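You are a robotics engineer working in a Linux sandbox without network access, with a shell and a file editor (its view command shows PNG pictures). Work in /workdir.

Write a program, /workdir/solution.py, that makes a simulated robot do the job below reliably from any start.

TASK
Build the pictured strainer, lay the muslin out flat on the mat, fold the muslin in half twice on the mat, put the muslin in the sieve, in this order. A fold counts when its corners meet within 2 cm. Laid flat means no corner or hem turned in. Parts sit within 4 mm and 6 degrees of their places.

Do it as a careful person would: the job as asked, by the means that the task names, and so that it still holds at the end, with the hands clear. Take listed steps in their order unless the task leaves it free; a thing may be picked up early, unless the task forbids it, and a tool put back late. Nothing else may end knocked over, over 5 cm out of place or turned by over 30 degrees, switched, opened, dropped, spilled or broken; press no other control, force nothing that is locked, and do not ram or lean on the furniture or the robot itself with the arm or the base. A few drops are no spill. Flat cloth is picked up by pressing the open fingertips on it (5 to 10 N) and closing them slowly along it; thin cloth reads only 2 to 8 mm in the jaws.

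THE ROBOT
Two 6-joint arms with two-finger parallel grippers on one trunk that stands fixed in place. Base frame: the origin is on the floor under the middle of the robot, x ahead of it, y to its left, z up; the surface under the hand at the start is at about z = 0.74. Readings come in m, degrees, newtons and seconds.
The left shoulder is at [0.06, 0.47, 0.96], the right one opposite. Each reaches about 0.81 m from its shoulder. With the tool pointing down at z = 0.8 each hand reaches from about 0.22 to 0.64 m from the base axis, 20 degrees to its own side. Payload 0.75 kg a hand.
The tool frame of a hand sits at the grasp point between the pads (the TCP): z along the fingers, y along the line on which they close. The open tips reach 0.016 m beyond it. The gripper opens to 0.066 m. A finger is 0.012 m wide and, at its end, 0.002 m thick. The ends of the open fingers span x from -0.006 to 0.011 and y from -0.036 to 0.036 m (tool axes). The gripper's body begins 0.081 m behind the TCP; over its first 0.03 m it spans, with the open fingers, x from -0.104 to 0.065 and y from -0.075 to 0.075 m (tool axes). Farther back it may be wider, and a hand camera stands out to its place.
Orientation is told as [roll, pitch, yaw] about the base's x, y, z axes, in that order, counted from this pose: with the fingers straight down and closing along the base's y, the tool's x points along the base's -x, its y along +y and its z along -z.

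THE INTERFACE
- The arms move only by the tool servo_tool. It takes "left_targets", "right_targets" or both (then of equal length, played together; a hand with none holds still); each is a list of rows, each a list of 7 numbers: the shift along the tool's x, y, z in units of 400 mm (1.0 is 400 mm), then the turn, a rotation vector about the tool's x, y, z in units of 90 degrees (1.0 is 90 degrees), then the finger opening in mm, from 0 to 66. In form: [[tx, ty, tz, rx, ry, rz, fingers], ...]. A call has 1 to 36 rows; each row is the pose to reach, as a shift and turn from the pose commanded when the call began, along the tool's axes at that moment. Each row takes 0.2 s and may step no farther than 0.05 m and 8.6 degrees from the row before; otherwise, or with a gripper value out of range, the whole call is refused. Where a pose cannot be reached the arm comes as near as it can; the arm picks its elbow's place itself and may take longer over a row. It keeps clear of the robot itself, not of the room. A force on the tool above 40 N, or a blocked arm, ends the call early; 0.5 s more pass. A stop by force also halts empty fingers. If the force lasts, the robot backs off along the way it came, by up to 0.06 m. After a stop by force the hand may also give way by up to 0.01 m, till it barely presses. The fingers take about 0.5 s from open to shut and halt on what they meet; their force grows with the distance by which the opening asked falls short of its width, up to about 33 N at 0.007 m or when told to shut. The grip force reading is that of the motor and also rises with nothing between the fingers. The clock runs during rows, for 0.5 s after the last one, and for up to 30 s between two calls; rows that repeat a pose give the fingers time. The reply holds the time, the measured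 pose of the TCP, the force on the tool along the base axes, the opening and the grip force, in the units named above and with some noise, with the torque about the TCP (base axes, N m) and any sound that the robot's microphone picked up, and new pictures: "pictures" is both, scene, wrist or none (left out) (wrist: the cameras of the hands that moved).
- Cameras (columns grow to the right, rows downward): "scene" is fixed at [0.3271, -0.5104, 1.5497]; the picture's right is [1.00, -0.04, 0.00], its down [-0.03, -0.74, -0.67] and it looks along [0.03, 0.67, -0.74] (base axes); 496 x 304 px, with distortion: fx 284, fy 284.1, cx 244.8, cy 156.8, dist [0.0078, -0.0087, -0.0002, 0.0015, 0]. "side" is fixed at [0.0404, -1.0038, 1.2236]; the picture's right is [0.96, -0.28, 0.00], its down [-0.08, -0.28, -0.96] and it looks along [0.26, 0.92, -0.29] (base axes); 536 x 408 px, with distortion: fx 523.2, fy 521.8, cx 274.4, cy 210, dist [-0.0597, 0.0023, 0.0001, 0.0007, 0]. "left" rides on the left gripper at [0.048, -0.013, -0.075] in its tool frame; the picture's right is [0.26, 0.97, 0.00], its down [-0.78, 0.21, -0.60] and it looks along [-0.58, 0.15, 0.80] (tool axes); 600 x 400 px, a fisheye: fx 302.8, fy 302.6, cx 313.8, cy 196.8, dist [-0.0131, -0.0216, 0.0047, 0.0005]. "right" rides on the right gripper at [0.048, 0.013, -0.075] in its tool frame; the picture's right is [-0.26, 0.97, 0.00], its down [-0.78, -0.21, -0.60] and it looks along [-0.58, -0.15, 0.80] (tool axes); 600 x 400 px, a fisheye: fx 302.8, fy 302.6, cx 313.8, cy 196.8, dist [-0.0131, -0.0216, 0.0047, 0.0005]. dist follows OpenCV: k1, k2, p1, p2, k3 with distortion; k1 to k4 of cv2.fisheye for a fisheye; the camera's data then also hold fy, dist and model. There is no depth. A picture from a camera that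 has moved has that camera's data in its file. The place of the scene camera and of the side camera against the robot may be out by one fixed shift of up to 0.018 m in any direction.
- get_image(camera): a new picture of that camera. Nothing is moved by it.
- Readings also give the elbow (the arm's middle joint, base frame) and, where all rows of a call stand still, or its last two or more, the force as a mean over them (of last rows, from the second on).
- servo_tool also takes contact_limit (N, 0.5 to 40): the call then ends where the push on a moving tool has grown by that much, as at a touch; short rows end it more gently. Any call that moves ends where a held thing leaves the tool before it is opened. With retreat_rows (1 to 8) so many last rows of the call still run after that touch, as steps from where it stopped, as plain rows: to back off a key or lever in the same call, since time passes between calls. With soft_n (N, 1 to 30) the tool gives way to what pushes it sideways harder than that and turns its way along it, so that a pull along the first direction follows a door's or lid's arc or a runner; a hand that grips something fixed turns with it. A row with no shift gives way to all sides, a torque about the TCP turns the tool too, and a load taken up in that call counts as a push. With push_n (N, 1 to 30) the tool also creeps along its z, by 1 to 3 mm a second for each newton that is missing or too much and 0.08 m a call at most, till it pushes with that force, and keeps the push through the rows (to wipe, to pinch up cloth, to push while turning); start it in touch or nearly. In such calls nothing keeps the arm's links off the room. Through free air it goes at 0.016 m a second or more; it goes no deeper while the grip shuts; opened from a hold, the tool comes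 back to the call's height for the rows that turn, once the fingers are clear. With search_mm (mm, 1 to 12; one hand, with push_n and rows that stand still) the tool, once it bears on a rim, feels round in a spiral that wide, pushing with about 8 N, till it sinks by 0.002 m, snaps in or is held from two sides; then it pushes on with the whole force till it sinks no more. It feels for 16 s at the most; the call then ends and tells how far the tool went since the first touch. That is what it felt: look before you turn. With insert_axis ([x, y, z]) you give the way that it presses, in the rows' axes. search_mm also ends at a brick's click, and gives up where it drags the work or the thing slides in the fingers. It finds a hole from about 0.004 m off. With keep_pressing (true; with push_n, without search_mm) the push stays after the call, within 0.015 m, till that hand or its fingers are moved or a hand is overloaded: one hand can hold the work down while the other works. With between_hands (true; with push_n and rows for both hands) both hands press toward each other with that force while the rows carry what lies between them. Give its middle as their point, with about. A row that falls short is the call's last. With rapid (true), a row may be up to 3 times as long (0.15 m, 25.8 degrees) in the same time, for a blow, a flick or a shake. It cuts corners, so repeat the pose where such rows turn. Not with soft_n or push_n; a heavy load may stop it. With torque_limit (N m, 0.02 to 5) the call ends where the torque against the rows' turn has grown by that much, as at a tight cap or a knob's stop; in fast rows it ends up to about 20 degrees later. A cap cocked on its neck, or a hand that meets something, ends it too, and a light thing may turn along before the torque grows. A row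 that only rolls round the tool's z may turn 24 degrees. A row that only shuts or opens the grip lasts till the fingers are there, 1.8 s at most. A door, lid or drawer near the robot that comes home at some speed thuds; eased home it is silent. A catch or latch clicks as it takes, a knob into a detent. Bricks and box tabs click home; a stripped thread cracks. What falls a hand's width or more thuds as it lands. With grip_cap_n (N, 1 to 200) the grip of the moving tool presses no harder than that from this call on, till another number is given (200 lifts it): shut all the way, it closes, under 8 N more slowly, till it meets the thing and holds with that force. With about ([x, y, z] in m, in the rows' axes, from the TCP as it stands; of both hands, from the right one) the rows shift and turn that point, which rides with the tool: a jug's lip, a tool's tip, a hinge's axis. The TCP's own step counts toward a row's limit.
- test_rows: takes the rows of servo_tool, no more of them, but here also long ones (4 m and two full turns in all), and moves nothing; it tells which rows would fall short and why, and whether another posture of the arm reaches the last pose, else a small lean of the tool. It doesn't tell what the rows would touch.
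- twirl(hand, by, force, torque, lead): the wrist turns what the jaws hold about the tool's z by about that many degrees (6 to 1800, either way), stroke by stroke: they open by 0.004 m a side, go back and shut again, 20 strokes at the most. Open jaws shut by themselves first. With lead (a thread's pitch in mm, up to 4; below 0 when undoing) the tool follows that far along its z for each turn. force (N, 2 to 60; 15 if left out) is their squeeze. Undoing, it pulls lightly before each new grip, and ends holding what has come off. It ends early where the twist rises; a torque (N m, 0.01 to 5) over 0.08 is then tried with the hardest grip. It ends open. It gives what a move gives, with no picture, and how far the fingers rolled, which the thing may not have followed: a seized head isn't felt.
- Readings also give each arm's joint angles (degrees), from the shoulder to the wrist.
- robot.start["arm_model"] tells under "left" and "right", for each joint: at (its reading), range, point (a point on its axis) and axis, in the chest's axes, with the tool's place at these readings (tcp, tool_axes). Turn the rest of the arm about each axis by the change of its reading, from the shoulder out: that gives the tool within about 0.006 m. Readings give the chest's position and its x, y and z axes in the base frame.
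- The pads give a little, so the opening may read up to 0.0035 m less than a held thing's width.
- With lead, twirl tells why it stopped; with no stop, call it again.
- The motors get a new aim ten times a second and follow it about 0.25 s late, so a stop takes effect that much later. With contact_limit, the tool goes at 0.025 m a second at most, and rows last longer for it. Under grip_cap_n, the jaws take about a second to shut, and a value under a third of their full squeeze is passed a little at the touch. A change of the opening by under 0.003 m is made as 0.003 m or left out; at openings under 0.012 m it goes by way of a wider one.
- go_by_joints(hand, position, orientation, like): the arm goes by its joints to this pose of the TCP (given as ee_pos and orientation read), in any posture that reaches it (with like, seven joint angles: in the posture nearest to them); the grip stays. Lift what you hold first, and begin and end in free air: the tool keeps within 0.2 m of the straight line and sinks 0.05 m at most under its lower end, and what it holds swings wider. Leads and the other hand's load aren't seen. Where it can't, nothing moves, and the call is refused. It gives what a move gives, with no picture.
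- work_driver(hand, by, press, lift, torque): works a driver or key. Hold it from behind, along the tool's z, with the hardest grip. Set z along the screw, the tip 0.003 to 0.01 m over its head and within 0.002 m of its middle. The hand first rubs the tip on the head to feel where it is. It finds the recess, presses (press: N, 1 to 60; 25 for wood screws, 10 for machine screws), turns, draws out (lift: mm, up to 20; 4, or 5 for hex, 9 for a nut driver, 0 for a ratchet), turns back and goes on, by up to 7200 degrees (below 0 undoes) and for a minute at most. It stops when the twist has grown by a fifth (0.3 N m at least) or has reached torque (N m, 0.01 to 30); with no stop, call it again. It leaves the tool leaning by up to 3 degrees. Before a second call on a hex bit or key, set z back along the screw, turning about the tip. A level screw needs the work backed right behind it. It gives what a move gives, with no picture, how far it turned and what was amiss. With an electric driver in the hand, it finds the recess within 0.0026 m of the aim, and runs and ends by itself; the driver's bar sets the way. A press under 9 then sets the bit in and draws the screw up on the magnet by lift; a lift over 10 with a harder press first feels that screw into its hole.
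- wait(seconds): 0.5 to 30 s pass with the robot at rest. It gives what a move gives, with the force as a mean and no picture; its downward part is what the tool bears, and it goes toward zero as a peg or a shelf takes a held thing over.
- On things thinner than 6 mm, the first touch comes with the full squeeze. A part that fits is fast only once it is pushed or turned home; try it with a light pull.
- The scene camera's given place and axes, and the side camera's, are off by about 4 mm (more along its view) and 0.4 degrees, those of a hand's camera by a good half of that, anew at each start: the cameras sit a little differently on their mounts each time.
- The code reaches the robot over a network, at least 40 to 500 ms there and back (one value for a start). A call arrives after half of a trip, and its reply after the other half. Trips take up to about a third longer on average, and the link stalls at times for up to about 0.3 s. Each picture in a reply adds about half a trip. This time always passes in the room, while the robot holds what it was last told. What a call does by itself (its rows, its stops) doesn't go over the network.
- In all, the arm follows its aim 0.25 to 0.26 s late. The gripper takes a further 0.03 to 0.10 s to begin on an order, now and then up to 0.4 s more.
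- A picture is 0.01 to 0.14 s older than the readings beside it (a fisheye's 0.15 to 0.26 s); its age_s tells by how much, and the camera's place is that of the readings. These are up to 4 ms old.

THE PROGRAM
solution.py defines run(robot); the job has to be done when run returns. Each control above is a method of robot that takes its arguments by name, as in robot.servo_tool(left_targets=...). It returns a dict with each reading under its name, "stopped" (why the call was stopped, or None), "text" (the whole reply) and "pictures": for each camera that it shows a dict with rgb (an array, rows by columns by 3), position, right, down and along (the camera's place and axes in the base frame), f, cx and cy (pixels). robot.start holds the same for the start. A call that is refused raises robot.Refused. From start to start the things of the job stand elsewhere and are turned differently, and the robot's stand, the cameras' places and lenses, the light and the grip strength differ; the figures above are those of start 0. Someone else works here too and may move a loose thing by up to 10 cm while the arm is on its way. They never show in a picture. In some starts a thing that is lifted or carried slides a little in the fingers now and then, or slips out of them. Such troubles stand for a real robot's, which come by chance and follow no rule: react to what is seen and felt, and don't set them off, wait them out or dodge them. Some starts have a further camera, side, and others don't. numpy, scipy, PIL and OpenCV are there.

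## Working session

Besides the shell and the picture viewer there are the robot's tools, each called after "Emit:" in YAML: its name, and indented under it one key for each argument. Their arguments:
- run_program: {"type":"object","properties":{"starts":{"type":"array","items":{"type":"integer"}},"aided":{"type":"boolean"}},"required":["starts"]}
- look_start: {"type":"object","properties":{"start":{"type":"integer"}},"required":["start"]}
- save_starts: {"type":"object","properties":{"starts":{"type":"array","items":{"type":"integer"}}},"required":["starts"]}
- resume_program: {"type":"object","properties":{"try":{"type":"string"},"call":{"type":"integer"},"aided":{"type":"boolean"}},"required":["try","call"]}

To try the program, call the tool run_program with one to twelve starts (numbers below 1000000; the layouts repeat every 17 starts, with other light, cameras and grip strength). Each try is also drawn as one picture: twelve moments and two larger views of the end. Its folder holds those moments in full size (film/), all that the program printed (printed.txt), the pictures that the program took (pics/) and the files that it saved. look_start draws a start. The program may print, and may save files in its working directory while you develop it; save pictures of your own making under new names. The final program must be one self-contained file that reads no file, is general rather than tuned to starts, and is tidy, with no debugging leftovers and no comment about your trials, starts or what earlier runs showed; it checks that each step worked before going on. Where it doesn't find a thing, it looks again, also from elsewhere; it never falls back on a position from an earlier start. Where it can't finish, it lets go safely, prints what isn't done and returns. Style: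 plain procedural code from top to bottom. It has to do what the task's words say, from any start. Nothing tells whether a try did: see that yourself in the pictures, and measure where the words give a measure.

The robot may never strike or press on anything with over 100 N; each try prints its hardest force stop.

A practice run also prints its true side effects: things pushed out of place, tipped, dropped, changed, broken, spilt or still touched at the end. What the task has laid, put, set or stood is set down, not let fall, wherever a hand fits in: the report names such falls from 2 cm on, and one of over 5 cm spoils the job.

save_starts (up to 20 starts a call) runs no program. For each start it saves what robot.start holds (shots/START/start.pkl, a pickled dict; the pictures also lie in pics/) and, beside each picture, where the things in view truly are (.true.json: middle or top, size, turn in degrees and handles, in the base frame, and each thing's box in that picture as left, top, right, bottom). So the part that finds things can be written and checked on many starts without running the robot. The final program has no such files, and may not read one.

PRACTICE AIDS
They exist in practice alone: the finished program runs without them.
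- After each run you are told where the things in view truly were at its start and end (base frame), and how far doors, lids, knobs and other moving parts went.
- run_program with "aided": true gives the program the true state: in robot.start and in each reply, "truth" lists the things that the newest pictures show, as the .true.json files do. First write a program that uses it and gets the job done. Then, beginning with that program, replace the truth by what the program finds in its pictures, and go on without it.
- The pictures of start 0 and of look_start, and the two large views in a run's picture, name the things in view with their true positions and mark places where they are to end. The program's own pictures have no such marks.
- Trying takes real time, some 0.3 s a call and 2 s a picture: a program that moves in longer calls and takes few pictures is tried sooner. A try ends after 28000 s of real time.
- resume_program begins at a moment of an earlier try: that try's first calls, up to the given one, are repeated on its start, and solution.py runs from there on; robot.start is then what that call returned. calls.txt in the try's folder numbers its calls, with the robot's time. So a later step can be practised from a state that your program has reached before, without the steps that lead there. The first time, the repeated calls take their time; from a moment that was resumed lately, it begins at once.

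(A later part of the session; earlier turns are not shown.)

```bash
cd /workdir && cat src/20_arm.py src/40_space.py
```

```text
# ---------------------------------------------------------------- arms

JOINTS = [0, 1, 3, 4, 5, 6]
OPEN = 66.0
STIFFNESS = np.degrees([4.2, 4.2, 3.8, 2.2, 2.2, 2.2])


def chain(arm, q):
    """The tool's pose at the joint angles q, and its Jacobian."""
    T, points, axes = np.eye(4), [], []
    for axis, point, turn in zip(arm["axes"], arm["points"], q - arm["at"]):
        points.append(apply(T, point))
        axes.append(T[:3, :3] @ axis)
        R = rot(axis * turn)
        T = T @ pose(R, point - R @ point)
    T = T @ arm["tool"]
    return T, np.c_[np.cross(axes, T[:3, 3] - np.array(points)), axes].T


def solve_joints(arm, T, q):
    """Joint angles near q that put the tool at T, or None."""
    for _ in range(40):
        now, J = chain(arm, q)
        miss = np.r_[T[:3, 3] - now[:3, 3], rotvec(T[:3, :3] @ now[:3, :3].T)]
        if np.abs(miss).max() < 2e-6:
            return q
        step = np.linalg.solve(J.T @ J + 1e-7 * np.eye(6), J.T @ miss)
        q = q + step * min(1.0, 0.3 / np.abs(step).max())
        q[2] = max(q[2], np.radians(13.0))
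    return None


def fresh_joints(arm, T):
    """Joint angles for T with the elbow up and the wrist bent down, or None."""
    side = SIDES[arm["hand"]]
    way = bearing(apply(T, [0, 0, -0.2]) - arm["points"][1])
    roll = wrap(np.arctan2(-T[0, 1], T[1, 1]) - way)
    return solve_joints(arm, T, np.array([-side * way, 0.3, 1.3, 0.0, 1.3, side * roll]))


def reachable(arm, T):
    q = fresh_joints(arm, T)
    return (q is not None and q[2] > np.radians(30.0) and q[4] > np.radians(15.0)
            and bool(np.all((q > arm["range"][:, 0] + 0.1) & (q < arm["range"][:, 1] - 0.1))))


def within_reach(arm, T):
    """T, drawn toward the shoulder if the arm is too short for it."""
    span = apply(T, [0, 0, -0.2]) - arm["points"][1]
    return shifted(T, -unit(span) * max(np.linalg.norm(span) - 0.598, 0.0))


def new_arm(start, hand):
    model, chest = start["arm_model"][hand], np.array(start["chest position"])
    axes = rot(rotvec(np.array(model["tool_axes"]).T @ DOWN)) @ DOWN
    return {"hand": hand, "at": np.radians(model["at"])[JOINTS], "range": np.radians(model["range"])[JOINTS],
            "axes": unit(np.array(model["axis"])[JOINTS]), "points": np.array(model["point"])[JOINTS] + chest,
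            "tool": pose(axes, np.array(model["tcp"]) + chest),
            "trim": np.zeros((2, 6)), "load": 0.0, "grip": OPEN, "lost_aim": True}


def take_readings(w, reply):
    w["reply"] = reply
    for hand in HANDS:
        arm = w[hand]
        roll, pitch, yaw = np.radians(reply[hand + "_orientation"])
        arm["read"] = pose(tool_axes(yaw, pitch, roll), reply[hand + "_ee_pos"])
        coarse = np.radians(reply[hand + "_joint angles"])[JOINTS]
        fine = solve_joints(arm, arm["read"], coarse)
        arm["q"] = fine if fine is not None and np.abs(fine - coarse).max() < 0.02 else coarse
        arm["opening"] = reply[hand + "_opening"]
        arm["force"] = np.array(reply.get(hand + "_mean force", reply[hand + "_wrist_force"]))


def arm_errors(w, hand, state=None):
    """What the filter holds of an arm: its joints' errors, its camera mount's error, and its height error."""
    own = (w["state"] if state is None else state)[13 * HANDS.index(hand):]
    return own[:6], own[6:12], own[12]


def tool(w, hand, q=None, state=None):
    """Where the tool truly is at these joint readings."""
    joints, _, height = arm_errors(w, hand, state)
    return raised(chain(w[hand], (w[hand]["q"] if q is None else q) + joints)[0], height)


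def readings_for(w, hand, T, near):
    """The joint readings at which the tool truly is at T."""
    joints, _, height = arm_errors(w, hand)
    q = solve_joints(w[hand], within_reach(w[hand], raised(T, -height)), near + joints)
    if q is None:
        raise GiveUp("the %s arm cannot reach %s" % (hand, np.round(T[:3, 3], 2)))
    return q - joints


def reset_aim(w, hand):
    """Stay in place by an absolute command, after which the arm's aim is known again."""
    arm = w[hand]
    q = arm["q"] - softness(arm, arm["q"])[0]
    aim = chain(arm, q)[0]
    R = aim[:3, :3] @ DOWN
    angles = np.degrees([np.arctan2(R[2, 1], R[2, 2]), -np.arcsin(R[2, 0]), np.arctan2(R[1, 0], R[0, 0])])
    try:
        take_readings(w, w["robot"].go_by_joints(hand=hand, position=aim[:3, 3].tolist(), orientation=angles.tolist(),
                                                 like=np.insert(np.degrees(q), 2, 0.0).tolist()))
    except w["robot"].Refused:
        return
    arm["aim"], arm["lost_aim"] = aim, False


def regain_aims(w, hands):
    for hand in hands:
        if w[hand]["lost_aim"]:
            reset_aim(w, hand)


def play(w, aims, grips, **options):
    """Send each hand's list of aims and openings; tell whether they all ran."""
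    count = len(next(iter(aims.values())))
    for first in range(0, count, 36):
        rows = {}
        for hand in aims:
            steps = [to6(inv(w[hand]["aim"]) @ T) for T in aims[hand][first:first + 36]]
            rows[hand + "_targets"] = [[*map(float, v[:3] / 0.4), *map(float, v[3:] / (np.pi / 2)), float(g)]
                                       for v, g in zip(steps, grips[hand][first:])]
        shown = options.get("pictures", "none") if first + 36 >= count else "none"
        reply = w["robot"].servo_tool(**rows, **{**options, "pictures": shown})
        take_readings(w, reply)
        for hand in aims:
            arm = w[hand]
            arm["aim"], arm["grip"] = aims[hand][:first + 36][-1], grips[hand][:first + 36][-1]
            if reply["stopped"] or "push_n" in options or hand + " hand out of reach" in reply["text"]:
                arm["aim"], arm["lost_aim"] = arm["read"], True
            if reply["stopped"]:
                arm["grip"] = grips[hand][0]
        if reply["stopped"]:
            return False
    return True


def split_turn(arm, T):
    """A tool's lean as a rotation vector, and its yaw counted from the way that the arm reaches out."""
    lean = lean_of(-T[:3, 2])
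    R, way = rot(-lean) @ T[:3, :3], bearing(apply(T, [0, 0, -0.2]) - arm["points"][1])
    return np.r_[lean[:2], way + wrap(np.arctan2(-R[0, 1], R[1, 1]) - way)]


def turn_between(arm, A, B):
    return np.linalg.norm(split_turn(arm, B) - split_turn(arm, A))


def swung(arm, A, B, share):
    """A pose on the way from A to B, turning the way round that the wrist allows."""
    turn = split_turn(arm, A) * (1 - share) + split_turn(arm, B) * share
    return pose(rot([turn[0], turn[1], 0.0]) @ tool_axes(turn[2]), A[:3, 3] + (B[:3, 3] - A[:3, 3]) * share)


def lay_path(w, starts, goals, step):
    """Cut the straight lines through each hand's goals into rows, the same number for all hands."""
    paths = {hand: [starts[hand]] for hand in goals}
    for leg in range(len(next(iter(goals.values())))):
        ends = {hand: (paths[hand][-1], goals[hand][leg]) for hand in goals}
        count = max(max(np.linalg.norm(B[:3, 3] - A[:3, 3]) / step, turn_between(w[hand], A, B) / min(0.125, step * 6))
                    for hand, (A, B) in ends.items())
        count = max(int(np.ceil(count)), 1)
        for hand, (A, B) in ends.items():
            paths[hand] += [swung(w[hand], A, B, k / count) for k in range(1, count + 1)]
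    for path in paths.values():
        path.insert(-1, between(path[-2], path[-1], 0.7))
    return paths


def softness(arm, q):
    """How far each joint sags under gravity, and how far it trails its aim because of friction."""
    shoulder, elbow, wrist = -chain(arm, q)[1][2, [1, 2, 4]]
    torque = 19.1 * shoulder - 7.6 * elbow - 7.2 * wrist + arm["load"] * shoulder
    sag = np.array([0.0, 0.1 + 0.19 * torque, 0.25, 0.0, 0.05, 0.0])
    drag = np.array([0.12, 0.48 + 0.096 * abs(torque), 0.46, 0.08, 0.26, 0.11])
    return np.radians(sag), np.radians(drag)


def lead_friction(w, hand, path, force):
    """Aims that make the joints follow the path in spite of their friction, and the ways they turn last."""
    arm = w[hand]
    q, slack, way, angles, ways = arm["q"], arm["q"], np.zeros(6), [], []
    for T in path:
        q = readings_for(w, hand, T, q)
        moving = np.abs(q - slack) > 0.001
        way = np.where(moving, np.sign(q - slack), way)
        slack = np.where(moving, q - way * 0.001, slack)
        angles.append(q)
        ways.append(way)
    ways[0] = ways[1]
    aims = []
    for q, turning in zip(angles + [angles[-1]] * 2, ways + [way, 0 * way]):
        sag, drag = softness(arm, q)
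        trim = arm["trim"].mean(0) + turning * (arm["trim"][1] - arm["trim"][0]) / 2
        push = force @ chain(arm, q)[1][:3] / STIFFNESS
        aims.append(chain(arm, q - sag + turning * drag + trim + push)[0])
    return aims, angles[-1], way


def pressing_aim(arm, q, force):
    """The aim that makes the tool, when it rests on something at the joint readings q, bear down with this force."""
    sag, drag = softness(arm, q)
    torques = -force * chain(arm, q)[1][2]
    return chain(arm, q - sag + torques / STIFFNESS + 0.5 * drag * (np.arange(6) == 1))[0]


def within_row_limits(w, aims):
    """Put in extra rows wherever a step is too long for one."""
    out = {hand: [w[hand]["aim"]] for hand in aims}
    for row in range(len(next(iter(aims.values())))):
        sizes = [to6(inv(out[hand][-1]) @ aims[hand][row]) for hand in aims]
        count = 1 + int(max(max(np.linalg.norm(v[:3]) / 0.048, np.linalg.norm(v[3:]) / 0.145) for v in sizes))
        for hand in aims:
            last = out[hand][-1]
            out[hand] += [between(last, aims[hand][row], k / count) for k in range(1, count + 1)]
    return {hand: rows[1:] for hand, rows in out.items()}


def move_hands(w, goals, step=0.035, grip=None, learn=False, forces=None, **options):
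    """Move the tools along straight lines through their goals; tell whether the move ran to its end.

    `grip` is one opening, or each hand's openings in the last rows; `forces` is what each hand exerts on the way."""
    paths = lay_path(w, {hand: tool(w, hand) for hand in goals}, goals, step)
    plans = {hand: lead_friction(w, hand, paths[hand], forces[hand] if forces else np.zeros(3)) for hand in goals}
    aims = within_row_limits(w, {hand: plans[hand][0] for hand in goals})
    lasts = grip if isinstance(grip, dict) else {hand: [w[hand]["grip"] if grip is None else grip] for hand in goals}
    grips = {hand: ([lasts[hand][0]] * len(aims[hand]) + lasts[hand])[-len(aims[hand]):] for hand in goals}
    done = play(w, aims, grips, **options)
    for hand, (_, wanted, way) in plans.items():
        arm = w[hand]
        if done and learn and not arm["lost_aim"]:
            limit = 0.6 * softness(arm, wanted)[1] + 0.001
            arm["trim"] = np.clip(arm["trim"] + 0.5 * (wanted - arm["q"]) * np.array([way < 0, way > 0]), -limit, limit)
    return done


def move(w, hand, *goals, **options):
    return move_hands(w, {hand: list(goals)}, **options)


def miss_of(w, hand, goal, point=(0, 0, 0)):
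    """How far a point that rides with the tool is from its goal."""
    return apply(tool(w, hand), point) - apply(goal, point)


def settle(w, hand, goal, tolerance=0.001, point=(0, 0, 0), tries=4, **options):
    """Creep to the goal in free air until the readings agree with it."""
    for _ in range(tries):
        miss = miss_of(w, hand, goal, point)
        if np.linalg.norm(miss * [1, 1, 0.5]) < tolerance:
            return True
        move(w, hand, goal, step=0.008, learn=True, **options)
    return False


def set_grips(w, hands, opening, **options):
    """Change the opening while the arms stand still."""
    return play(w, {hand: [w[hand]["aim"]] * 2 for hand in hands}, dict.fromkeys(hands, [opening] * 2), **options)


# ---------------------------------------------------------------- room to move

TIP = np.array([0.002, 0.0, 0.015])
HAND_BALLS = np.array([[0.003, 0, -0.015, 0.016], [0.003, -0.02, -0.05, 0.024], [0.003, 0.02, -0.05, 0.024],
                       [0, -0.052, -0.088, 0.028], [0, 0, -0.088, 0.03], [0, 0.052, -0.088, 0.028],
                       [0.045, 0, -0.086, 0.024], [-0.05, 0, -0.13, 0.026], [-0.092, 0, -0.122, 0.03],
                       [0, 0, -0.13, 0.042], [0, 0, -0.17, 0.04], [0, 0, -0.2, 0.04]])
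PLATFORM = (upright(-0.122, 0.0, 0.84), 0.3, 0.6)


def at_tip(R, point):
    """The tool's pose with these axes and its fingertips at the point."""
    return pose(R, np.asarray(point, float) - R @ TIP)


def tip_of(T):
    return apply(T, TIP)


def outward(w, hand, point):
    return bearing(np.asarray(point) - w[hand]["points"][1])


def arm_balls(w, hand, T):
    """Balls (x, y, z, radius) that cover the hand at T and its forearm."""
    shoulder, wrist = w[hand]["points"][1], apply(T, [0, 0, -0.2])
    span = wrist - shoulder
    rise = np.sqrt(max(0.303 ** 2 - span @ span / 4, 0.0))
    elbow = shoulder + span / 2 + rise * unit(UP - unit(span) * unit(span)[2])
    forearm = wrist + np.linspace(0.15, 1.0, 6)[:, None] * (elbow - wrist)
    return np.vstack([np.c_[apply(T, HAND_BALLS[:, :3]), HAND_BALLS[:, 3]], np.c_[forearm, np.full(6, 0.045)]])


def room_left(balls, blocks):
    """The least gap between the balls and upright blocks, each given as (pose of its top, half length, half width)."""
    gaps = [balls[3:, 2] - balls[3:, 3] - TABLE]
    for top, half_x, half_y in [*blocks, PLATFORM]:
        local = apply(inv(top), balls[:, :3])
        beyond = np.c_[np.abs(local[:, :2]) - [half_x, half_y], local[:, 2]]
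        gaps.append(np.linalg.norm(np.maximum(beyond, 0), axis=1) - balls[:, 3])
    return min(gap.min() for gap in gaps)


def gap_between(a, b):
    return (np.linalg.norm(a[:, None, :3] - b[None, :, :3], axis=2) - a[:, None, 3] - b[None, :, 3]).min()


def fits(w, hand, T, margin=0.012):
    """Whether the arm can hold the tool at T with joints to spare, clear of what stands on the table."""
    if np.linalg.norm(apply(T, [0, 0, -0.2]) - w[hand]["points"][1]) > 0.585:
        return False
    return room_left(arm_balls(w, hand, T), w["blocks"].values()) > margin and reachable(w[hand], T)


def hold_pose(w, hand, point, yaw, pitch=0.0, margin=0.012):
    """The pose that fits with the fingertips at the point, leaning least from this yaw and pitch; or None."""
    way = outward(w, hand, point)
    for lean in np.radians(np.arange(0, 66, 5)):
        for turn in (0.0, np.pi, 0.8, -0.8, 2.3, -2.3) if 0 < lean < 0.55 else (0.0,):
            T = at_tip(rot(heading(way + turn - np.pi / 2) * lean) @ tool_axes(yaw, pitch), point)
            if fits(w, hand, T, margin):
                return T
    return None


def watch_pose(w, hand, target, turn, distance, least=0.0, ahead=0.3):
    """A pose that fits, from which the hand's camera looks down on the target as steeply as it can."""
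    way = outward(w, hand, target)
    in_tool = w[hand]["mount"][:3, 3] + distance * np.array([-np.sin(ahead), 0.0, np.cos(ahead)])
    for lean in np.arange(least, 1.1, 0.07):
        R = rot(heading(way - np.pi / 2) * lean) @ tool_axes(way + turn, ahead)
        T = pose(R, np.asarray(target, float) - R @ in_tool)
        if fits(w, hand, T, 0.03):
            return T
    return None


def park(w, hand):
    return pose(tool_axes(-SIDES[hand] * 1.3, -0.2), [0.32, SIDES[hand] * 0.33, 1.05])


def clearance(w, poses):
    """The least gap that the hands, at these poses or where they are, leave to each other and to what stands there."""
    balls = [arm_balls(w, hand, poses[hand] if hand in poses else tool(w, hand)) for hand in HANDS]
    return min(gap_between(*balls), *(room_left(own, w["blocks"].values()) for own in balls))


def tightest(w, starts, route):
    paths, still = lay_path(w, starts, route, 0.04), {hand: tool(w, hand) for hand in HANDS}
    return min(clearance(w, {**still, **dict(zip(paths, poses))}) for poses in zip(*paths.values()))


def travel(w, goals, then=None, **options):
    """Take the hands to their goals through free air, by a detour if the straight way is too tight."""
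    regain_aims(w, goals)
    starts = {hand: tool(w, hand) for hand in goals}
    enough, routes = min(0.02, clearance(w, goals) - 0.002, clearance(w, starts) - 0.002), []
    for aside, up in ((0, 0), (0.04, 0), (0, 0.06), (0.08, 0), (0.06, 0.08), (0.12, 0.04), (0, 0.16), (0.12, 0.16)):
        route = {hand: [shifted(T, [0, SIDES[hand] * aside, up]) for T in (starts[hand], goal) if aside or up] + [goal]
                 for hand, goal in goals.items()}
        routes.append((tightest(w, starts, route), route))
        if routes[-1][0] >= enough:
            break
    route = max(routes, key=lambda pair: pair[0])[1]
    if max(r[0] for r in routes) < enough: print("TIGHT", max(r[0] for r in routes))  # DEV
    return move_hands(w, {hand: route[hand] + (then[hand] if then else []) for hand in goals}, **{"step": 0.042, **options})


def learn_touch(w, hand, height, doubt=0.0007):
    """Update the filter with the fingertips being at this height."""
    def tip_height(state):
        return tip_of(tool(w, hand, state=state))[2]

    J = np.array([tip_height(w["state"] + 1e-6 * d) - tip_height(w["state"]) for d in np.eye(len(w["state"]))]) / 1e-6
    gain = w["doubt"] @ J / (J @ w["doubt"] @ J + doubt ** 2)
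    print("touch", hand, (tip_height(w["state"]) - height) * 1e3, np.sqrt(J @ w["doubt"] @ J) * 1e3)  # DEV
    w["state"] = w["state"] + gain * (height - tip_height(w["state"]))
    w["doubt"] = w["doubt"] - np.outer(gain, J @ w["doubt"])


def press(w, force, openings):
    """Bear down with this force where the tools are, while each hand's fingers take its openings."""
    aims = within_row_limits(w, {hand: [pressing_aim(w[hand], w[hand]["q"], force)] * len(own) for hand, own in openings.items()})
    return play(w, aims, {hand: [own[0]] * (len(aims[hand]) - len(own)) + own for hand, own in openings.items()})


def watch(w, poses):
    """Go to these poses with open fingers and take a view from each."""
    if not travel(w, poses, grip=OPEN, pictures="wrist"):
        rise(w, poses, 0.06)
        travel(w, poses, grip=OPEN, pictures="wrist")
    pictures = w["reply"]["pictures"]
    return [make_view(w, hand, pictures[hand]) if hand in pictures else look(w, hand) for hand in poses]


def rise(w, hands, height, **options):
    return move_hands(w, {hand: [raised(tool(w, hand), height)] for hand in hands}, **options)


def touch_down(w, poses):
    """Lower the tools to these poses, and on by small steps until something holds them back."""
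    goals = {hand: raised(T, -0.003) for hand, T in poses.items()}
    for _ in range(8):
        move_hands(w, {hand: [T] for hand, T in goals.items()}, step=0.005)
        print("down", *[(h, round(miss_of(w, h, T, TIP)[2] * 1e3, 1), w[h]["force"][2]) for h, T in goals.items()])  # DEV
        goals = {hand: raised(T, -0.004) for hand, T in goals.items() if miss_of(w, hand, T, TIP)[2] < 0.002}
        if not goals:
            break


def feel_height(w, spots, height):
    """Touch a bare surface of known height with the shut fingertips, to learn where these are."""
    travel(w, {hand: raised(T, 0.07) for hand, T in spots.items()}, {hand: [raised(T, 0.018)] for hand, T in spots.items()},
           grip=0.0, learn=True)
    touch_down(w, {hand: raised(T, 0.009) for hand, T in spots.items()})
    press(w, 6.0, dict.fromkeys(spots, [0.0] * 2))
    for hand in spots:
        learn_touch(w, hand, height)
    rise(w, spots, 0.07)
```

```bash
cd /workdir && cat devc.py t11.py t12.py mk dev.py
```

```text
LAYOUT = {(0.409, 0.009): 0, (0.404, 0.049): 1, (0.41, 0.046): 2, (0.428, 0.028): 3, (0.417, 0.051): 4, (0.396, 0.011): 5, (0.397, 0.057): 6, (0.42, 0.081): 7, (0.381, 0.051): 8, (0.424, 0.059): 9, (0.388, 0.019): 10, (0.423, 0.035): 11, (0.439, 0.06): 12, (0.403, 0.031): 13, (0.408, 0.027): 14, (0.409, 0.026): 15, (0.433, 0.051): 16}
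rad = np.radians
def truth(w, name):
    return [t for t in w["reply"].get("truth", []) if t["name"] == name and "centre" in t]
MAT_SHAPE = lambda e: silhouette(rectangle(.15, .15, 0, BLUER, .01), .004, e)
def cloth_state(w, tag=""):
    for t in truth(w, "muslin"):
        c = np.array(t["own_corners"]); w["true_corners"] = c; w["open"] = t.get("lies_open")
        print("  cloth", tag, t["own_corners"], t.get("lies_open"), t.get("top_z"), np.linalg.norm(c - np.roll(c, -1, 0), axis=1).round(3))
        return c
    print("  cloth", tag, "not in view"); return w["true_corners"]

def show_map(w, views, cloth, tr=(), box=(.18, .7, -.36, .26)):
    col = np.zeros(MAP_XY.shape[:2] + (3,)); n = np.zeros(MAP_XY.shape[:2])
    for v in views:
        c, s = overhead(v, .745); col += c * s[..., None]; n += s
    im = np.ascontiguousarray((col / np.maximum(n, 1)[..., None]).clip(0, 255).astype(np.uint8))
    P = lambda p: tuple(np.round((np.asarray(p[:2]) - MAP_START) / CELL).astype(int)[::-1].tolist())
    if cloth:
        for p in cloth['outline']: cv2.circle(im, P(p), 0, (255, 0, 0))
        for j in jutting_points(cloth):
            cv2.line(im, P(j['point']), P(j['point'] + .02 * heading(j['inward'])), (0, 160, 0), 1); cv2.circle(im, P(j['point']), int(2 + 6 * j['likeness']), (0, 160, 0), 1)
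    for t in tr:
        if t['name'] == 'muslin':
            for c in t['own_corners']: cv2.drawMarker(im, P(c), (255, 0, 255), cv2.MARKER_TILTED_CROSS, 7)
    w["_map"] = (im, P, box, "%.2f" % cloth['share'] if cloth else '-')
def save_map(w, marks=(), text=""):
    im, P, box, t = w.pop("_map"); im = im.copy()
    for p in marks: cv2.line(im, P(p[0]), P(p[1]), (0, 0, 255), 5)
    a, b = P([box[0], box[2]]), P([box[1], box[3]])
    im = np.ascontiguousarray(im[a[1]:b[1], a[0]:b[0]][::-1, ::-1]); cv2.putText(im, "%d: %s %s" % (len(_LOG), t, text), (4, 18), 0, .55, (255, 0, 0), 2)
    cv2.imwrite("map_%03d.png" % len(_LOG), im[..., ::-1])
_find_cloth = find_cloth
def find_cloth(w, views):
    c = _find_cloth(w, views); show_map(w, views, c, w["reply"].get("truth", [])); return c
_pinch = pinch
def pinch(w, grasps):
    if "_map" in w: save_map(w, [[apply(g["pose"], TIP + [0, s * opening_for(g) / 2000, 0]) for s in (-1, 1)] for g in grasps.values()])
    r = _pinch(w, grasps); cloth_state(w, "pinched"); return r
def checkpoint(w, tag):
    print("checkpoint", tag); _pickle.dump({k: v for k, v in w.items() if k not in ("robot", "reply", "_map", "last_fit")}, open("ck_%03d.pkl" % len(_LOG), "wb"))
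def aided_start(robot):
    w = new_world(robot); w["chance"] = np.random.default_rng(int(robot.start["left_ee_pos"][0] * 1e4)); w["true_corners"] = None
    mat, base = truth(w, "mat")[0], truth(w, "strainer base")[0]; sv = [t for t in truth(w, "sieve") if t["centre"][2] > .75][0]; w["var"] = LAYOUT[tuple(mat["centre"][:2])]
    for hand in HANDS: reset_aim(w, hand)
    assume(w, "mat", upright(*mat["centre"][:2], .744, wrap(rad(mat["yaw"]), np.pi / 2)), .0004, .0004, .005)
    w["blocks"]["strainer"] = (upright(*base["centre"][:2], .868, rad(base["yaw"])), .122, .096)
    w["blocks"]["sieve"] = (upright(*base["centre"][:2], .892, rad(base["yaw"])), .088, .088)
    m = place_of(w, "mat")[:3, 3]; w["cloth_limit"] = base["centre"][1] - .125
    for v in watch(w, {h: watch_pose(w, h, m, SIDES[h] * 1.0, .33, .55) for h in HANDS}): observe(w, v, "mat", mat_shape)
    for v in watch(w, {h: watch_pose(w, h, m, -SIDES[h] * 1.75, .4, .42) for h in HANDS}): observe(w, v, "mat", mat_shape)
    feel_height(w, {h: hold_pose(w, h, apply(lay_frame(w), [-.03, SIDES[h] * .1, 0]), yaw_of(lay_frame(w))) for h in HANDS}, MAT_TOP)
    w["held_at"] = []; w["doubled"] = False; w["true_sieve"] = sv
    return w

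def resumed(robot, path):
    w = _pickle.load(open("/workdir/runs/" + path, "rb")); w["robot"] = robot; take_readings(w, robot.start)
    for h in HANDS: reset_aim(w, h)
    return w
_SHOTS = []
def snap(w, hand, point, tag, size=70, view=None):
    v = view or look(w, hand); u = pixels(v, np.array(point))
    im = cv2.resize(cv2.getRectSubPix(v["rgb"], (2 * size, 2 * size), tuple(map(float, u))), (220, 220), interpolation=cv2.INTER_CUBIC)
    im = np.ascontiguousarray((255 * (im[::-1, ::-1] / 255.) ** 1.5).astype(np.uint8)); cv2.putText(im, tag, (3, 14), 0, .5, (255, 0, 0), 1); _SHOTS.append(im)
    M = np.zeros((220 * ((len(_SHOTS) + 7) // 8), 1760, 3), np.uint8)
    for k, i in enumerate(_SHOTS): M[k // 8 * 220:k // 8 * 220 + 220, k % 8 * 220:k % 8 * 220 + 220] = i
    cv2.imwrite("snaps.png", M[..., ::-1])

def variant():
    import os
    for k in range(99):
        try: os.close(os.open("/workdir/lock/%d" % k, os.O_CREAT | os.O_EXCL)); print("variant", k, _time.time()); return k
        except FileExistsError: pass

def see(w, target):
    cloth = look_at_cloth(w, target); cloth_state(w, "seen %.2f" % cloth["share"])
    corners, miss = four_sides(cloth); gaps = corner_gaps(cloth)[1]
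    print("quad", miss, side_lengths(corners), "gaps", (gaps * 1e3).round())
    return cloth, corners, miss, gaps

TRUE_NAME = {"base": "strainer base", "dish": "drip dish", "can": "catch can", "hopper": "tin hopper", "sieve": "sieve", "mat": "mat", **dict.fromkeys(POSTS, "strainer post")}
def part_state(w, name, tag, held=None):
    T = tool(w, "left") @ held if held is not None else place_of(w, name); th = THINGS[name]
    c = apply(T, [0, 0, (th["above"] - th["below"]) / 2]); b = truth(w, "strainer base"); ts = truth(w, TRUE_NAME[name])
    if not ts: print("  true", name, tag, "not in view"); return
    t = min(ts, key=lambda t: np.linalg.norm(t["centre"] - c))
    if b: w["true_base"] = b[0]
    b = w["true_base"]; B = upright(*b["centre"][:2], .756, rad(b["yaw"])); own = place_of(w, "base"); own = upright(*own[:3, 3], yaw_of(B) + wrap(yaw_of(own) - yaw_of(B), np.pi))
    print("  true", name, tag, "in base", (apply(inv(B), t["centre"]) * 1e3).round(1), "yaw", wrap(rad(t["yaw"] - b["yaw"]), th["period"] or 7).round(3), "tilt", t.get("tilt"), "believed", (apply(inv(own), c) * 1e3).round(1), "tilt", np.degrees(np.arccos(min(T[2, 2], 1))).round(1), "base", b["centre"], b["yaw"])

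VARIANTS = [((-.009, .035, .035), .06, 7., 0), ((-.008, .05, .05), .03, 7., 0), ((-.008, .027, .027), .02, 11., 0), ((-.008, .05, .05), .0, 11., 0)]
def use(k):
    global END_SCOOP, SCOOP_TILT, PINCH_PUSH, ARC
    END_SCOOP, SCOOP_TILT, PINCH_PUSH, ARC = VARIANTS[k % len(VARIANTS)] if k is not None else ((-.008, .035, .035), .06, 7., 0)
def layers(w, p, way):
    """(lower, upper) true corner indices nearest the point, and how far the lower juts out"""
    c = w["true_corners"]; lo = min(w["_lower"], key=lambda i: np.linalg.norm(c[i] - p)); up = min((i for i in range(4) if i not in w["_lower"]), key=lambda i: np.linalg.norm(c[i] - p))
    return lo, up, (c[up] - c[lo]) @ way
_fold_first = fold_first
def fold_first(w, cloth):
    c = w["true_corners"].copy(); _fold_first(w, cloth)
    if "_way" in w: w["_lower"] = list(np.argsort((c - c.mean(0)) @ w["_way"])[2:]); print("lower", w["_lower"])
_layer_left = layer_left
def layer_left(w, hand, edge, way):
    r = _layer_left(w, hand, edge, way); c = w["true_corners"]; lo, up, jut, z0 = w["_before"]
    print("TRIAL", w["_tag"], "jut %.0f z0 %s -> lower %.0f upper %.0f" % (jut * 1e3, z0, c[lo][2] * 1e3 - 744, c[up][2] * 1e3 - 744), "open %.1f" % (w[hand]["opening"] * 1e3), "camera", "LEFT" if r else "both")
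    return r
def before(w, edge, way, tag):
    lo, up, jut = layers(w, edge, way); w["_before"] = lo, up, jut, (w["true_corners"][[lo, up], 2] * 1e3 - 744).round(); w["_tag"] = tag
def trial(w, cloth, place, var, n, iron):
    c = corners_of(cloth); cs = w["closed_side"]; al = np.cross(UP, cs); al *= np.sign(al[0])
    o = sorted(sorted(c, key=lambda p: p @ cs)[:2], key=lambda p: p @ al); cl = sorted(sorted(c, key=lambda p: p @ cs)[2:], key=lambda p: p @ al)
    edge, way, far = [(o[1] + .42 * (cl[1] - o[1]), unit(o[0] - o[1]), .24), (o[0] + .42 * (cl[0] - o[0]), unit(o[1] - o[0]), .24),
                      (o[0] + .24 * (o[1] - o[0]), unit(cl[0] - o[0]), .2), (o[0] + .76 * (o[1] - o[0]), unit(cl[1] - o[1]), .2)][place]
    use(var)
    opts = [(g["cost"], h, g) for h in HANDS for g in grasps_at(w, h, edge, way, END_SCOOP)]
    if not opts or not on_one_level(w, edge, way, END_SCOOP): print("no grasp"); return True
    _, h, g = min(opts, key=lambda o: o[0]); before(w, edge, way, "var %d place %d n %d iron %d pitch %.0f" % (var % len(VARIANTS), place, n, iron, np.degrees(tilt_of(g["pose"] @ pose(DOWN)))))
    come_over(w, {h: g["pose"]}, {h: [opening_for(g)]}); close_on_cloth(w, {h: g})
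    L = far - 2 * END_SCOOP[2]; route = [shifted(g["held"], way * L * (1 - np.cos(np.pi * s)) / 2 + UP * (.012 * s + .38 * L * np.sin(np.pi * s))) for s in (.1, .2, .3)]
    route = [within_reach(w[h], T) for T in route]
    carry(w, {h: route}, .014); cloth_state(w, "lifted"); left = layer_left(w, h, edge, way)
    carry(w, {h: route[1::-1] + [shifted(g["held"], .003 * UP - .002 * way)]}, .014)
    if iron or not left: let_go(w, {h: -way}, .036, IRON, {h: raised(g["held"], .003)})
    else: set_grips(w, [h], 12.); rise(w, [h], .07, step=.015)
    use(None); return not left
_fold_second = fold_second
def fold_second(w, cloth):
    use(w["_var"]); w["_n"] += 1
    c = corners_of(cloth); al = np.cross(UP, w["closed_side"]); al *= np.sign(al[0])
    before(w, c.mean(0) + .12 * al, -al, "var %d real n %d" % (w["_var"] % len(VARIANTS), w["_n"]))
    _fold_second(w, cloth); use(None)
    if w["_n"] % 2 == 0: w["_var"] += 1
class Late(Exception): pass
_search = search_cloth
def search_cloth(w):
    if _NOW["t"] > w["_until"]: raise Late()
    c = _search(w); checkpoint(w, "seen"); return c
def loosely(cloth, n):
    s = np.sort(side_lengths(four_sides(cloth)[0])); return np.abs(s - (.12, .12, .24 / n, .24 / n)).max() < .035
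def second(w, cloth):
    w["_n"] = 0
    for _ in range(4):
        if loosely(cloth, 1): fold_second(w, cloth); cloth = search_cloth(w); print("FOLD2", has_folds(cloth, 2)); 
    return cloth
def into_sieve(w, cloth):
    if w["_built"]: recheck(w, "sieve")
    else:
        sv = [t for t in truth(w, "sieve") if t["centre"][2] > .75]
        if not sv: return
        assume(w, "sieve", upright(*sv[0]["centre"][:2], sv[0]["centre"][2] + .017, rad(sv[0]["yaw"])))
    print("SIEVE", put_in_sieve(w, cloth)); cloth_state(w, "end")
    for turn in (.5, -.8): view_of(w, place_of(w, "sieve")[:3, 3], turn, .25); cloth_state(w, "end")
def run(robot):
    w = new_world(robot); w["true_base"] = truth(w, "strainer base")[0]; w["true_corners"] = None; v = w["_var"] = LAYOUT[tuple(truth(w, "mat")[0]["centre"][:2])]
    regain_aims(w, HANDS); survey(w); touch_mat(w, ["left"]); w["_built"] = False
    try: build_strainer(w); w["_built"] = True
    except Exception: print("GIVEUP", _tb.format_exc()[-300:]); regain_aims(w, HANDS); rise(w, ["left"], .08, grip=40.)
    print("BUILT", w["_built"]); turn_to_mat(w)
    cloth_trials(w, v)
def cloth_trials(w, v):
    t0 = _NOW["t"]; w["_until"] = t0 + 800
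    try:
        cloth = lay_flat(w, search_cloth(w)); print("FLAT")
        for _ in range(2):
            if has_folds(cloth, 0): fold_first(w, cloth); cloth = search_cloth(w); print("FOLD1", has_folds(cloth, 1))
        if _NOW["t"] < t0 + 300:
            cloth = second(w, cloth)
            if v % 3 == 1 and loosely(cloth, 2): return into_sieve(w, cloth)
            cloth = lay_flat(w, cloth); print("FLAT AGAIN")
            fold_first(w, cloth); cloth = search_cloth(w); print("FOLD1", has_folds(cloth, 1))
        for place in range(4):
            for n in range(2):
                if not loosely(cloth, 1) or _NOW["t"] > t0 + 680: break
                ok = trial(w, cloth, place, v + 1 + place, n, (v // 4 + place) % 2); cloth = search_cloth(w)
                if ok: break
        cloth = second(w, cloth)
        if loosely(cloth, 2): into_sieve(w, cloth)
    except Late: print("LATE")
def run(robot):
    w = aided_start(robot); w["_built"] = False; w["_var"] = w["var"]; cloth_trials(w, w["var"])
#!/bin/bash
cat src/[1-8]*.py devc.py "$@" dev.py > solution.py && python3 -c "import ast;ast.parse(open('solution.py').read())"

# ---- development wrapper
import pickle as _pickle, traceback as _tb, time as _time, builtins as _b
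_LOG = []
_OUT = []
_NOW = {"t": 0}
def print(*a):
    _OUT.append("[%3d %5.1f] " % (len(_LOG), _NOW["t"]) + " ".join(str(np.round(x, 4)) if isinstance(x, (np.ndarray, float)) else str(x) for x in a))
def _strip(r):
    r = dict(r); r["pictures"] = {c: {k: v for k, v in p.items() if k != "rgb"} for c, p in r.get("pictures", {}).items()}
    return r
class _Rec:
    def __init__(s, robot): s.r = robot; s.start = robot.start; s.Refused = robot.Refused
    def __getattr__(s, name):
        def call(**k):
            try: r = getattr(s.r, name)(**k)
            except s.Refused as e:
                _LOG.append((name, k, {"refused": str(e)})); print("REFUSED", name, str(e)); raise
            _LOG.append((name, k, _strip(r))); _NOW["t"] = r.get("t", _NOW["t"])
            if r.get("stopped"): print("stopped:", r["stopped"])
            return r
        return call
_run = run
def run(robot):
    np.set_printoptions(precision=4, suppress=True, linewidth=200)
    t0 = _time.time(); c0 = _time.process_time()
    try: _run(_Rec(robot))
    except Exception: _OUT.append(_tb.format_exc()); _b.print(_OUT[-1][-400:])
    _pickle.dump((_strip(robot.start), _LOG), open("log.pkl", "wb"))
    open("log.txt", "w").write("\n".join(_OUT) + "\n")
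    _b.print("wall %.0f cpu %.0f" % (_time.time() - t0, _time.process_time() - c0), _OUT[-1][-150:] if _OUT else "")
```

```bash
cd /workdir && cat src/10_geom.py src/45_map.py src/50_things.py && ls runs | tr '\n' ' ' | head -c 3000
```

```text
import cv2
import numpy as np

TABLE, TABLE_EDGE = 0.74, 0.222
HANDS = ("left", "right")
SIDES = {"left": 1.0, "right": -1.0}
DOWN = np.diag([-1.0, 1.0, -1.0])
UP = np.array([0.0, 0.0, 1.0])


class GiveUp(Exception):
    """A step cannot be finished."""


# ---------------------------------------------------------------- poses

def rot(vector):
    return cv2.Rodrigues(np.asarray(vector, float))[0]


def rotvec(R):
    skew = np.array([R[2, 1] - R[1, 2], R[0, 2] - R[2, 0], R[1, 0] - R[0, 1]]) / 2
    sine, cosine = np.linalg.norm(skew), (np.trace(R) - 1) / 2
    if cosine < -0.99:
        return cv2.Rodrigues(np.ascontiguousarray(R))[0].ravel()
    return skew * np.arctan2(sine, cosine) / max(sine, 1e-15)


def pose(R=np.eye(3), p=(0, 0, 0)):
    T = np.eye(4)
    T[:3, :3], T[:3, 3] = R, p
    return T


def inv(T):
    return pose(T[:3, :3].T, -T[:3, :3].T @ T[:3, 3])


def apply(T, points):
    return np.asarray(points, float) @ T[:3, :3].T + T[:3, 3]


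def from6(v):
    return pose(rot(v[3:]), v[:3])


def to6(T):
    return np.r_[T[:3, 3], rotvec(T[:3, :3])]


def upright(x, y, z, yaw=0.0):
    return pose(rot(UP * yaw), (x, y, z))


def shifted(T, shift):
    return pose(T[:3, :3], T[:3, 3] + shift)


def raised(T, height):
    return shifted(T, UP * height)


def yaw_of(T):
    return np.arctan2(T[1, 0], T[0, 0])


def lean_of(axis):
    """The rotation vector that turns the vertical into this axis."""
    return unit(np.cross(UP, axis)) * np.arccos(np.clip(axis[2], -1, 1))


def wrap(angle, period=2 * np.pi):
    return (angle + period / 2) % period - period / 2


def unit(v):
    return v / (np.linalg.norm(v, axis=-1, keepdims=True) + 1e-12)


def heading(angle):
    return np.array([np.cos(angle), np.sin(angle), 0.0])


def bearing(v):
    return np.arctan2(v[1], v[0])


def tool_axes(yaw=0.0, pitch=0.0, roll=0.0):
    return rot(UP * yaw) @ rot([0, pitch, 0]) @ rot([roll, 0, 0]) @ DOWN


def between(A, B, share):
    turn = rotvec(A[:3, :3].T @ B[:3, :3])
    return pose(A[:3, :3] @ rot(turn * share), A[:3, 3] + (B[:3, 3] - A[:3, 3]) * share)


def spread(*sigmas):
    return np.diag(np.concatenate([np.atleast_1d(s) for s in sigmas]) ** 2.0)



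# ---------------------------------------------------------------- the table from above
# A map is an array over the table: its rows run along x and its columns along y.

CELL = 0.0015
MAP_START, MAP_END = np.array([0.18, -0.48]), np.array([0.78, 0.86])
MAP_XY = np.stack(np.meshgrid(*map(np.arange, MAP_START, MAP_END, [CELL, CELL]), indexing="ij"), -1)


def overhead(view, z):
    """The view's colours laid on the map at height z, and which cells it sees."""
    coarse = MAP_START + CELL * (np.stack(np.indices(-(-np.array(MAP_XY.shape[:2]) // 4)), -1) * 4 + 1.5)
    local = apply(inv(view["camera"]), np.dstack([coarse, np.full(coarse.shape[:2], z)]))
    uv = cv2.resize(project(view, local), None, fx=4, fy=4)[:MAP_XY.shape[0], :MAP_XY.shape[1]]
    near = np.linalg.norm(MAP_XY - view["camera"][:2, 3], axis=2) < 2.0 * (view["camera"][2, 3] - z)
    return sample(view["smooth"], uv), (sample(view["free"], uv, cv2.INTER_NEAREST) > 0) & near


def covered(T, half_x, half_y):
    """The cells inside a rectangle."""
    local = (MAP_XY - T[:2, 3]) @ T[:2, :2]
    return (np.abs(local[..., 0]) < half_x) & (np.abs(local[..., 1]) < half_y)


def tidy(mask, opening=2, closing=2):
    mask = cv2.morphologyEx(mask.astype(np.uint8), cv2.MORPH_OPEN, disc(opening))
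    return cv2.morphologyEx(mask, cv2.MORPH_CLOSE, disc(closing))


def patches(mask):
    """The outlines of a map's patches, counter-clockwise and in metres, largest first, each with its area."""
    found = []
    for contour in cv2.findContours(mask.astype(np.uint8), cv2.RETR_EXTERNAL, cv2.CHAIN_APPROX_NONE)[0]:
        points = MAP_START + CELL * contour[:, 0, ::-1]
        area = cv2.contourArea(points.astype(np.float32), True)
        found.append((abs(area), points if area > 0 else points[::-1]))
    return sorted(found, key=lambda patch: -patch[0])


def without_surroundings(w, view, above=TABLE, spared=None):
    """A copy of the view with the other arm masked, and what stands higher than `above`."""
    view = dict(view, free=view["free"].copy(), camera=camera_pose(w, view))
    to_camera = inv(view["camera"])
    for *middle, radius in view["other arm"]:
        hide(view, apply(to_camera, middle + 1.4 * radius * np.vstack([np.eye(3), -np.eye(3)])))
    for name, (top, half_x, half_y) in w["blocks"].items():
        if name != spared and top[2, 3] > above:
            corners = [[x, y, z] for x in (-half_x, half_x) for y in (-half_y, half_y) for z in (0, above - top[2, 3])]
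            hide(view, apply(to_camera @ top, corners))
    return view


# ---------------------------------------------------------------- the rigid things
# A thing's frame lies in the middle of its top; the hopper's on its plate, a post's on its upper shoulder.

MAT_TOP, MAT_HALF = 0.744, 0.15
HOLES = np.array([[x, y, 0.0] for x in (-0.106, 0.106) for y in (-0.06, 0.06)])
FUNNEL = 0.037
POSTS = ["post %d" % k for k in range(1, 5)]


def mat_shape(eye):
    return silhouette(rectangle(MAT_HALF, MAT_HALF, 0, BLUER, 0.01), 0.004, eye)


def base_shape(eye):
    return np.vstack([silhouette(rectangle(0.122, 0.085, 0, BLUER), 0.016, eye)]
                     + [circle(hole, 0.0065, BRIGHTER, 10) for hole in HOLES])


def dish_shape(_):
    return np.vstack([circle([0, 0, 0], 0.039, unit(np.array([-1, -1, 0.3])), 48), circle([0, 0, 0], 0.036, BRIGHTER, 48)])


def can_shape(_):
    return np.vstack([circle([0, 0, 0], 0.028, ANY, 40), circle([0, 0, 0], 0.025, BRIGHTER, 40)])


def post_shape(eye):
    shoulder, foot = circle([0, 0, 0], 0.009, ANY, 36), circle([0, 0, -0.1], 0.009, ANY)
    root, tip = circle([0, 0, 0], 0.006, ANY), circle([0, 0, 0.011], 0.0045, ANY)
    return np.vstack([flanks(0.009, -0.098, -0.002, eye, ANY), flanks(0.006, 0.002, 0.009, eye, ANY, 0.002), tip,
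                      shoulder[shoulder[:, :2] @ unit(eye[:2]) > -0.005], foot[facing(foot, eye)], root[facing(root, eye)]])


def hopper_shape(eye):
    plate = silhouette(rectangle(0.12, 0.096, 0, ANY), 0.003, eye)
    valleys = [line([0.012 * x, 0.012 * y, -FUNNEL * 0.062 / 0.066], [0.07 * x, 0.07 * y, -FUNNEL * 0.004 / 0.066], ANY, 0.008)
               for x in (-1, 1) for y in (-1, 1)]
    return np.vstack([plate[np.abs(plate[:, 0]) > 0.056], rectangle(0.074, 0.074, 0, ANY, 0.01), *valleys]
                     + [circle(hole, 0.007, ANY, 12) for hole in HOLES])


def sieve_shape(eye):
    inner = rectangle(0.079, 0.079, 0, GREENER)
    return np.vstack([silhouette(rectangle(0.088, 0.088, 0, -GREENER), 0.034, eye), inner[facing(inner, eye)]])


def described(shape, half, top, above, below, period, tint, leeway, rim=1.0):
    """A thing's outline and half sizes, where its frame lies at the start, how far it reaches above and below that,
    after what turn it looks the same (0 if round), its tint with the leeway, and how wide a rim shows that tint."""
    return {"shape": shape, "half": half, "top": top, "above": above, "below": below, "period": period,
            "tint": np.array(tint), "leeway": np.array(leeway), "rim": rim}


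THINGS = {
    "mat": described(mat_shape, (MAT_HALF, MAT_HALF), MAT_TOP, 0, 0.004, np.pi / 2, (0.19, -0.08, -0.55), (0.14, 0.12, 0.4)),
    "base": described(base_shape, (0.122, 0.085), 0.756, 0, 0.016, np.pi, (0.46, -0.3, -0.22), (0.17, 0.16, 0.45)),
    "dish": described(dish_shape, (0.039, 0.039), 0.772, 0, 0.024, 0, (0.38, -1.05, 0.0), (0.25, 0.5, 0.7)),
    "can": described(can_shape, (0.028, 0.028), 0.8, 0, 0.052, 0, (0.21, -0.12, -0.1), (0.11, 0.11, 0.7)),
    "hopper": described(hopper_shape, (0.12, 0.096), 0.808, 0.008, 0.056, np.pi, (0.21, -0.11, 0.15), (0.11, 0.11, 0.5)),
    "sieve": described(sieve_shape, (0.088, 0.088), 0.774, 0, 0.034, np.pi / 2, (-0.23, -0.38, -0.3), (0.25, 0.25, 0.9), 0.009),
    **dict.fromkeys(POSTS, described(post_shape, (0.009, 0.009), 0.86, 0.011, 0.111, 0, (0.38, -0.45, -0.1), (0.2, 0.3, 0.7)))}


def tints(colour):
    """Log ratios of red and of blue to green, and the log of green."""
    logs = np.log(colour + 6.0)
    return np.stack([logs[..., 0] - logs[..., 1], logs[..., 2] - logs[..., 1], logs[..., 1]], -1)


def likeness(view, colour, thing):
    """From 0 to 1, how much colours in a view are like a thing's; tints count from that of the table."""
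    if "table" not in view:
        table, seen = overhead(view, TABLE)
        own = tints(table[seen][::5]) if seen.any() else np.zeros((1, 3))
        blueness = own[:, 1] - own[:, 0]
        view["table"] = np.median(own[blueness >= np.percentile(blueness, 95) - 0.12], 0)
    off = (tints(colour) - view["table"] - thing["tint"]) / thing["leeway"]
    return 1 / (1 + (off ** 2).sum(-1) ** 3)


def stencil(thing, yaw, step):
    """Weights that sum to 1 over what shows the thing's tint, and to -1 over a band round it."""
    half = np.array(thing["half"])
    count = int((np.linalg.norm(half) + 0.014) / step)
    local = (np.stack(np.indices((2 * count + 1,) * 2), -1) - count) * step @ rot(UP * yaw)[:2, :2]
    beyond = (np.abs(local) - half).max(2) if thing["period"] else np.linalg.norm(local, axis=2) - half[0]
    inside, band = (beyond < 0) & (beyond > -thing["rim"]), (beyond > 0) & (beyond < 0.014)
    return (inside / inside.sum() - band / band.sum()).astype(np.float32)


def match_tint(view, thing, z):
    """The poses at height z where the view shows a patch most like the thing, best first."""
    colour, seen = overhead(view, z)
    evidence = ((likeness(view, colour, thing) - 0.5) * seen)[::2, ::2].astype(np.float32)
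    yaws = np.arange(0, max(thing["period"], 0.01), 0.07)
    scores = np.array([cv2.filter2D(evidence, -1, stencil(thing, yaw, 2 * CELL), borderType=cv2.BORDER_CONSTANT) for yaw in yaws])
    view["_scores"] = []  # DEV
    return [upright(*xy, z, yaws[scores[:, row, column].argmax()])
            for xy, row, column in peaks(scores.max(0), MAP_XY[::2, ::2], 0.25, 0.04, 2, view["_scores"])]


def peaks(scores, places, least, apart, count, log=[]):
    """The places of the highest scores, with their rows and columns."""
    scores, found = scores.copy(), []
    while len(found) < count and scores.max() > least:
        row, column = np.unravel_index(scores.argmax(), scores.shape)
        log.append(round(float(scores.max()), 2))  # DEV
        found.append((places[row, column], row, column))
        scores[np.linalg.norm(places - places[row, column], axis=2) < apart] = -1
    return found


def match_posts(views, z):
    """The poses where these views agree best on an upright post with its shoulder at height z."""
    places, total, count = MAP_XY[:, MAP_XY.shape[1] // 2:], 0.0, 0.0
    for view in views:
        for depth in (-0.034, -0.024, 0.002, 0.008, 0.02, 0.04, 0.06, 0.08, 0.095, 0.118):
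            axis = np.dstack([places, np.full(places.shape[:2], z - depth)])
            middle = pixels(view, axis)
            side = pixels(view, axis + 0.009 * unit(np.cross(UP, axis - view["camera"][:3, 3]))) - middle
            colours = [sample(view["smooth"], middle + share * side) for share in (-1.4, -0.6, 0.6, 1.4)]
            edges = [np.minimum(np.linalg.norm(colours[k] - colours[k + 1], axis=2) / 30, 1) for k in (0, 2)]
            wooden = np.minimum(*(likeness(view, colour, THINGS[POSTS[0]]) for colour in colours[1:3]))
            free = sample(view["free"], middle, cv2.INTER_NEAREST)
            total = total + (1.0 if 0 < depth < 0.1 else -1.0) * free * wooden * np.sqrt(edges[0] * edges[1])
            count = count + 0.7 * free
    views[0]["_scores"], views[0]["_map"] = [], total / (count + 7.0)  # DEV
    return [upright(*xy, z) for xy, _, _ in peaks(total / (count + 7.0), places, 0.2, 0.025, 7, views[0]["_scores"])]
002_start1 003_start1 003_start4 004_start1 004_start4 005_start6 007_start0 008_start0 008_start1 008_start2 008_start3 008_start4 008_start5 009_start0 009_start1 009_start11 009_start12 009_start2 009_start3 009_start4 009_start6 010_start0 010_start1 010_start10 010_start11 010_start2 010_start3 010_start4 010_start5 010_start6 010_start7 010_start8 010_start9 011_start2 012_start2 013_start2 014_start2 015_start0 015_start1 015_start10 015_start11 015_start2 015_start3 015_start4 015_start5 015_start6 015_start7 015_start8 015_start9 016_start3 017_start3 018_start3 019_start3 020_start3 021_start3 022_start3 023_start0 023_start1 023_start10 023_start11 023_start2 023_start3 023_start4 023_start5 023_start6 023_start7 023_start8 023_start9 024_start3 025_start3 026_start0 026_start1 026_start10 026_start11 026_start2 026_start3 026_start4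 026_start5 026_start6 026_start7 026_start8 026_start9 027_start0 027_start1 027_start2 027_start3 027_start4 027_start5 027_start6 027_start7 027_start8 027_start9 028_start0 028_start10 028_start11 028_start13 028_start14 028_start15 028_start16 028_start2 028_start3 028_start5 028_start7 028_start8 029_start17 029_start18 029_start19 029_start20 029_start21 029_start22 029_start23 029_start24 029_start25 029_start26 029_start27 029_start28 030_start17 030_start18 030_start19 030_start20 030_start22 030_start23 030_start24 030_start25 
```

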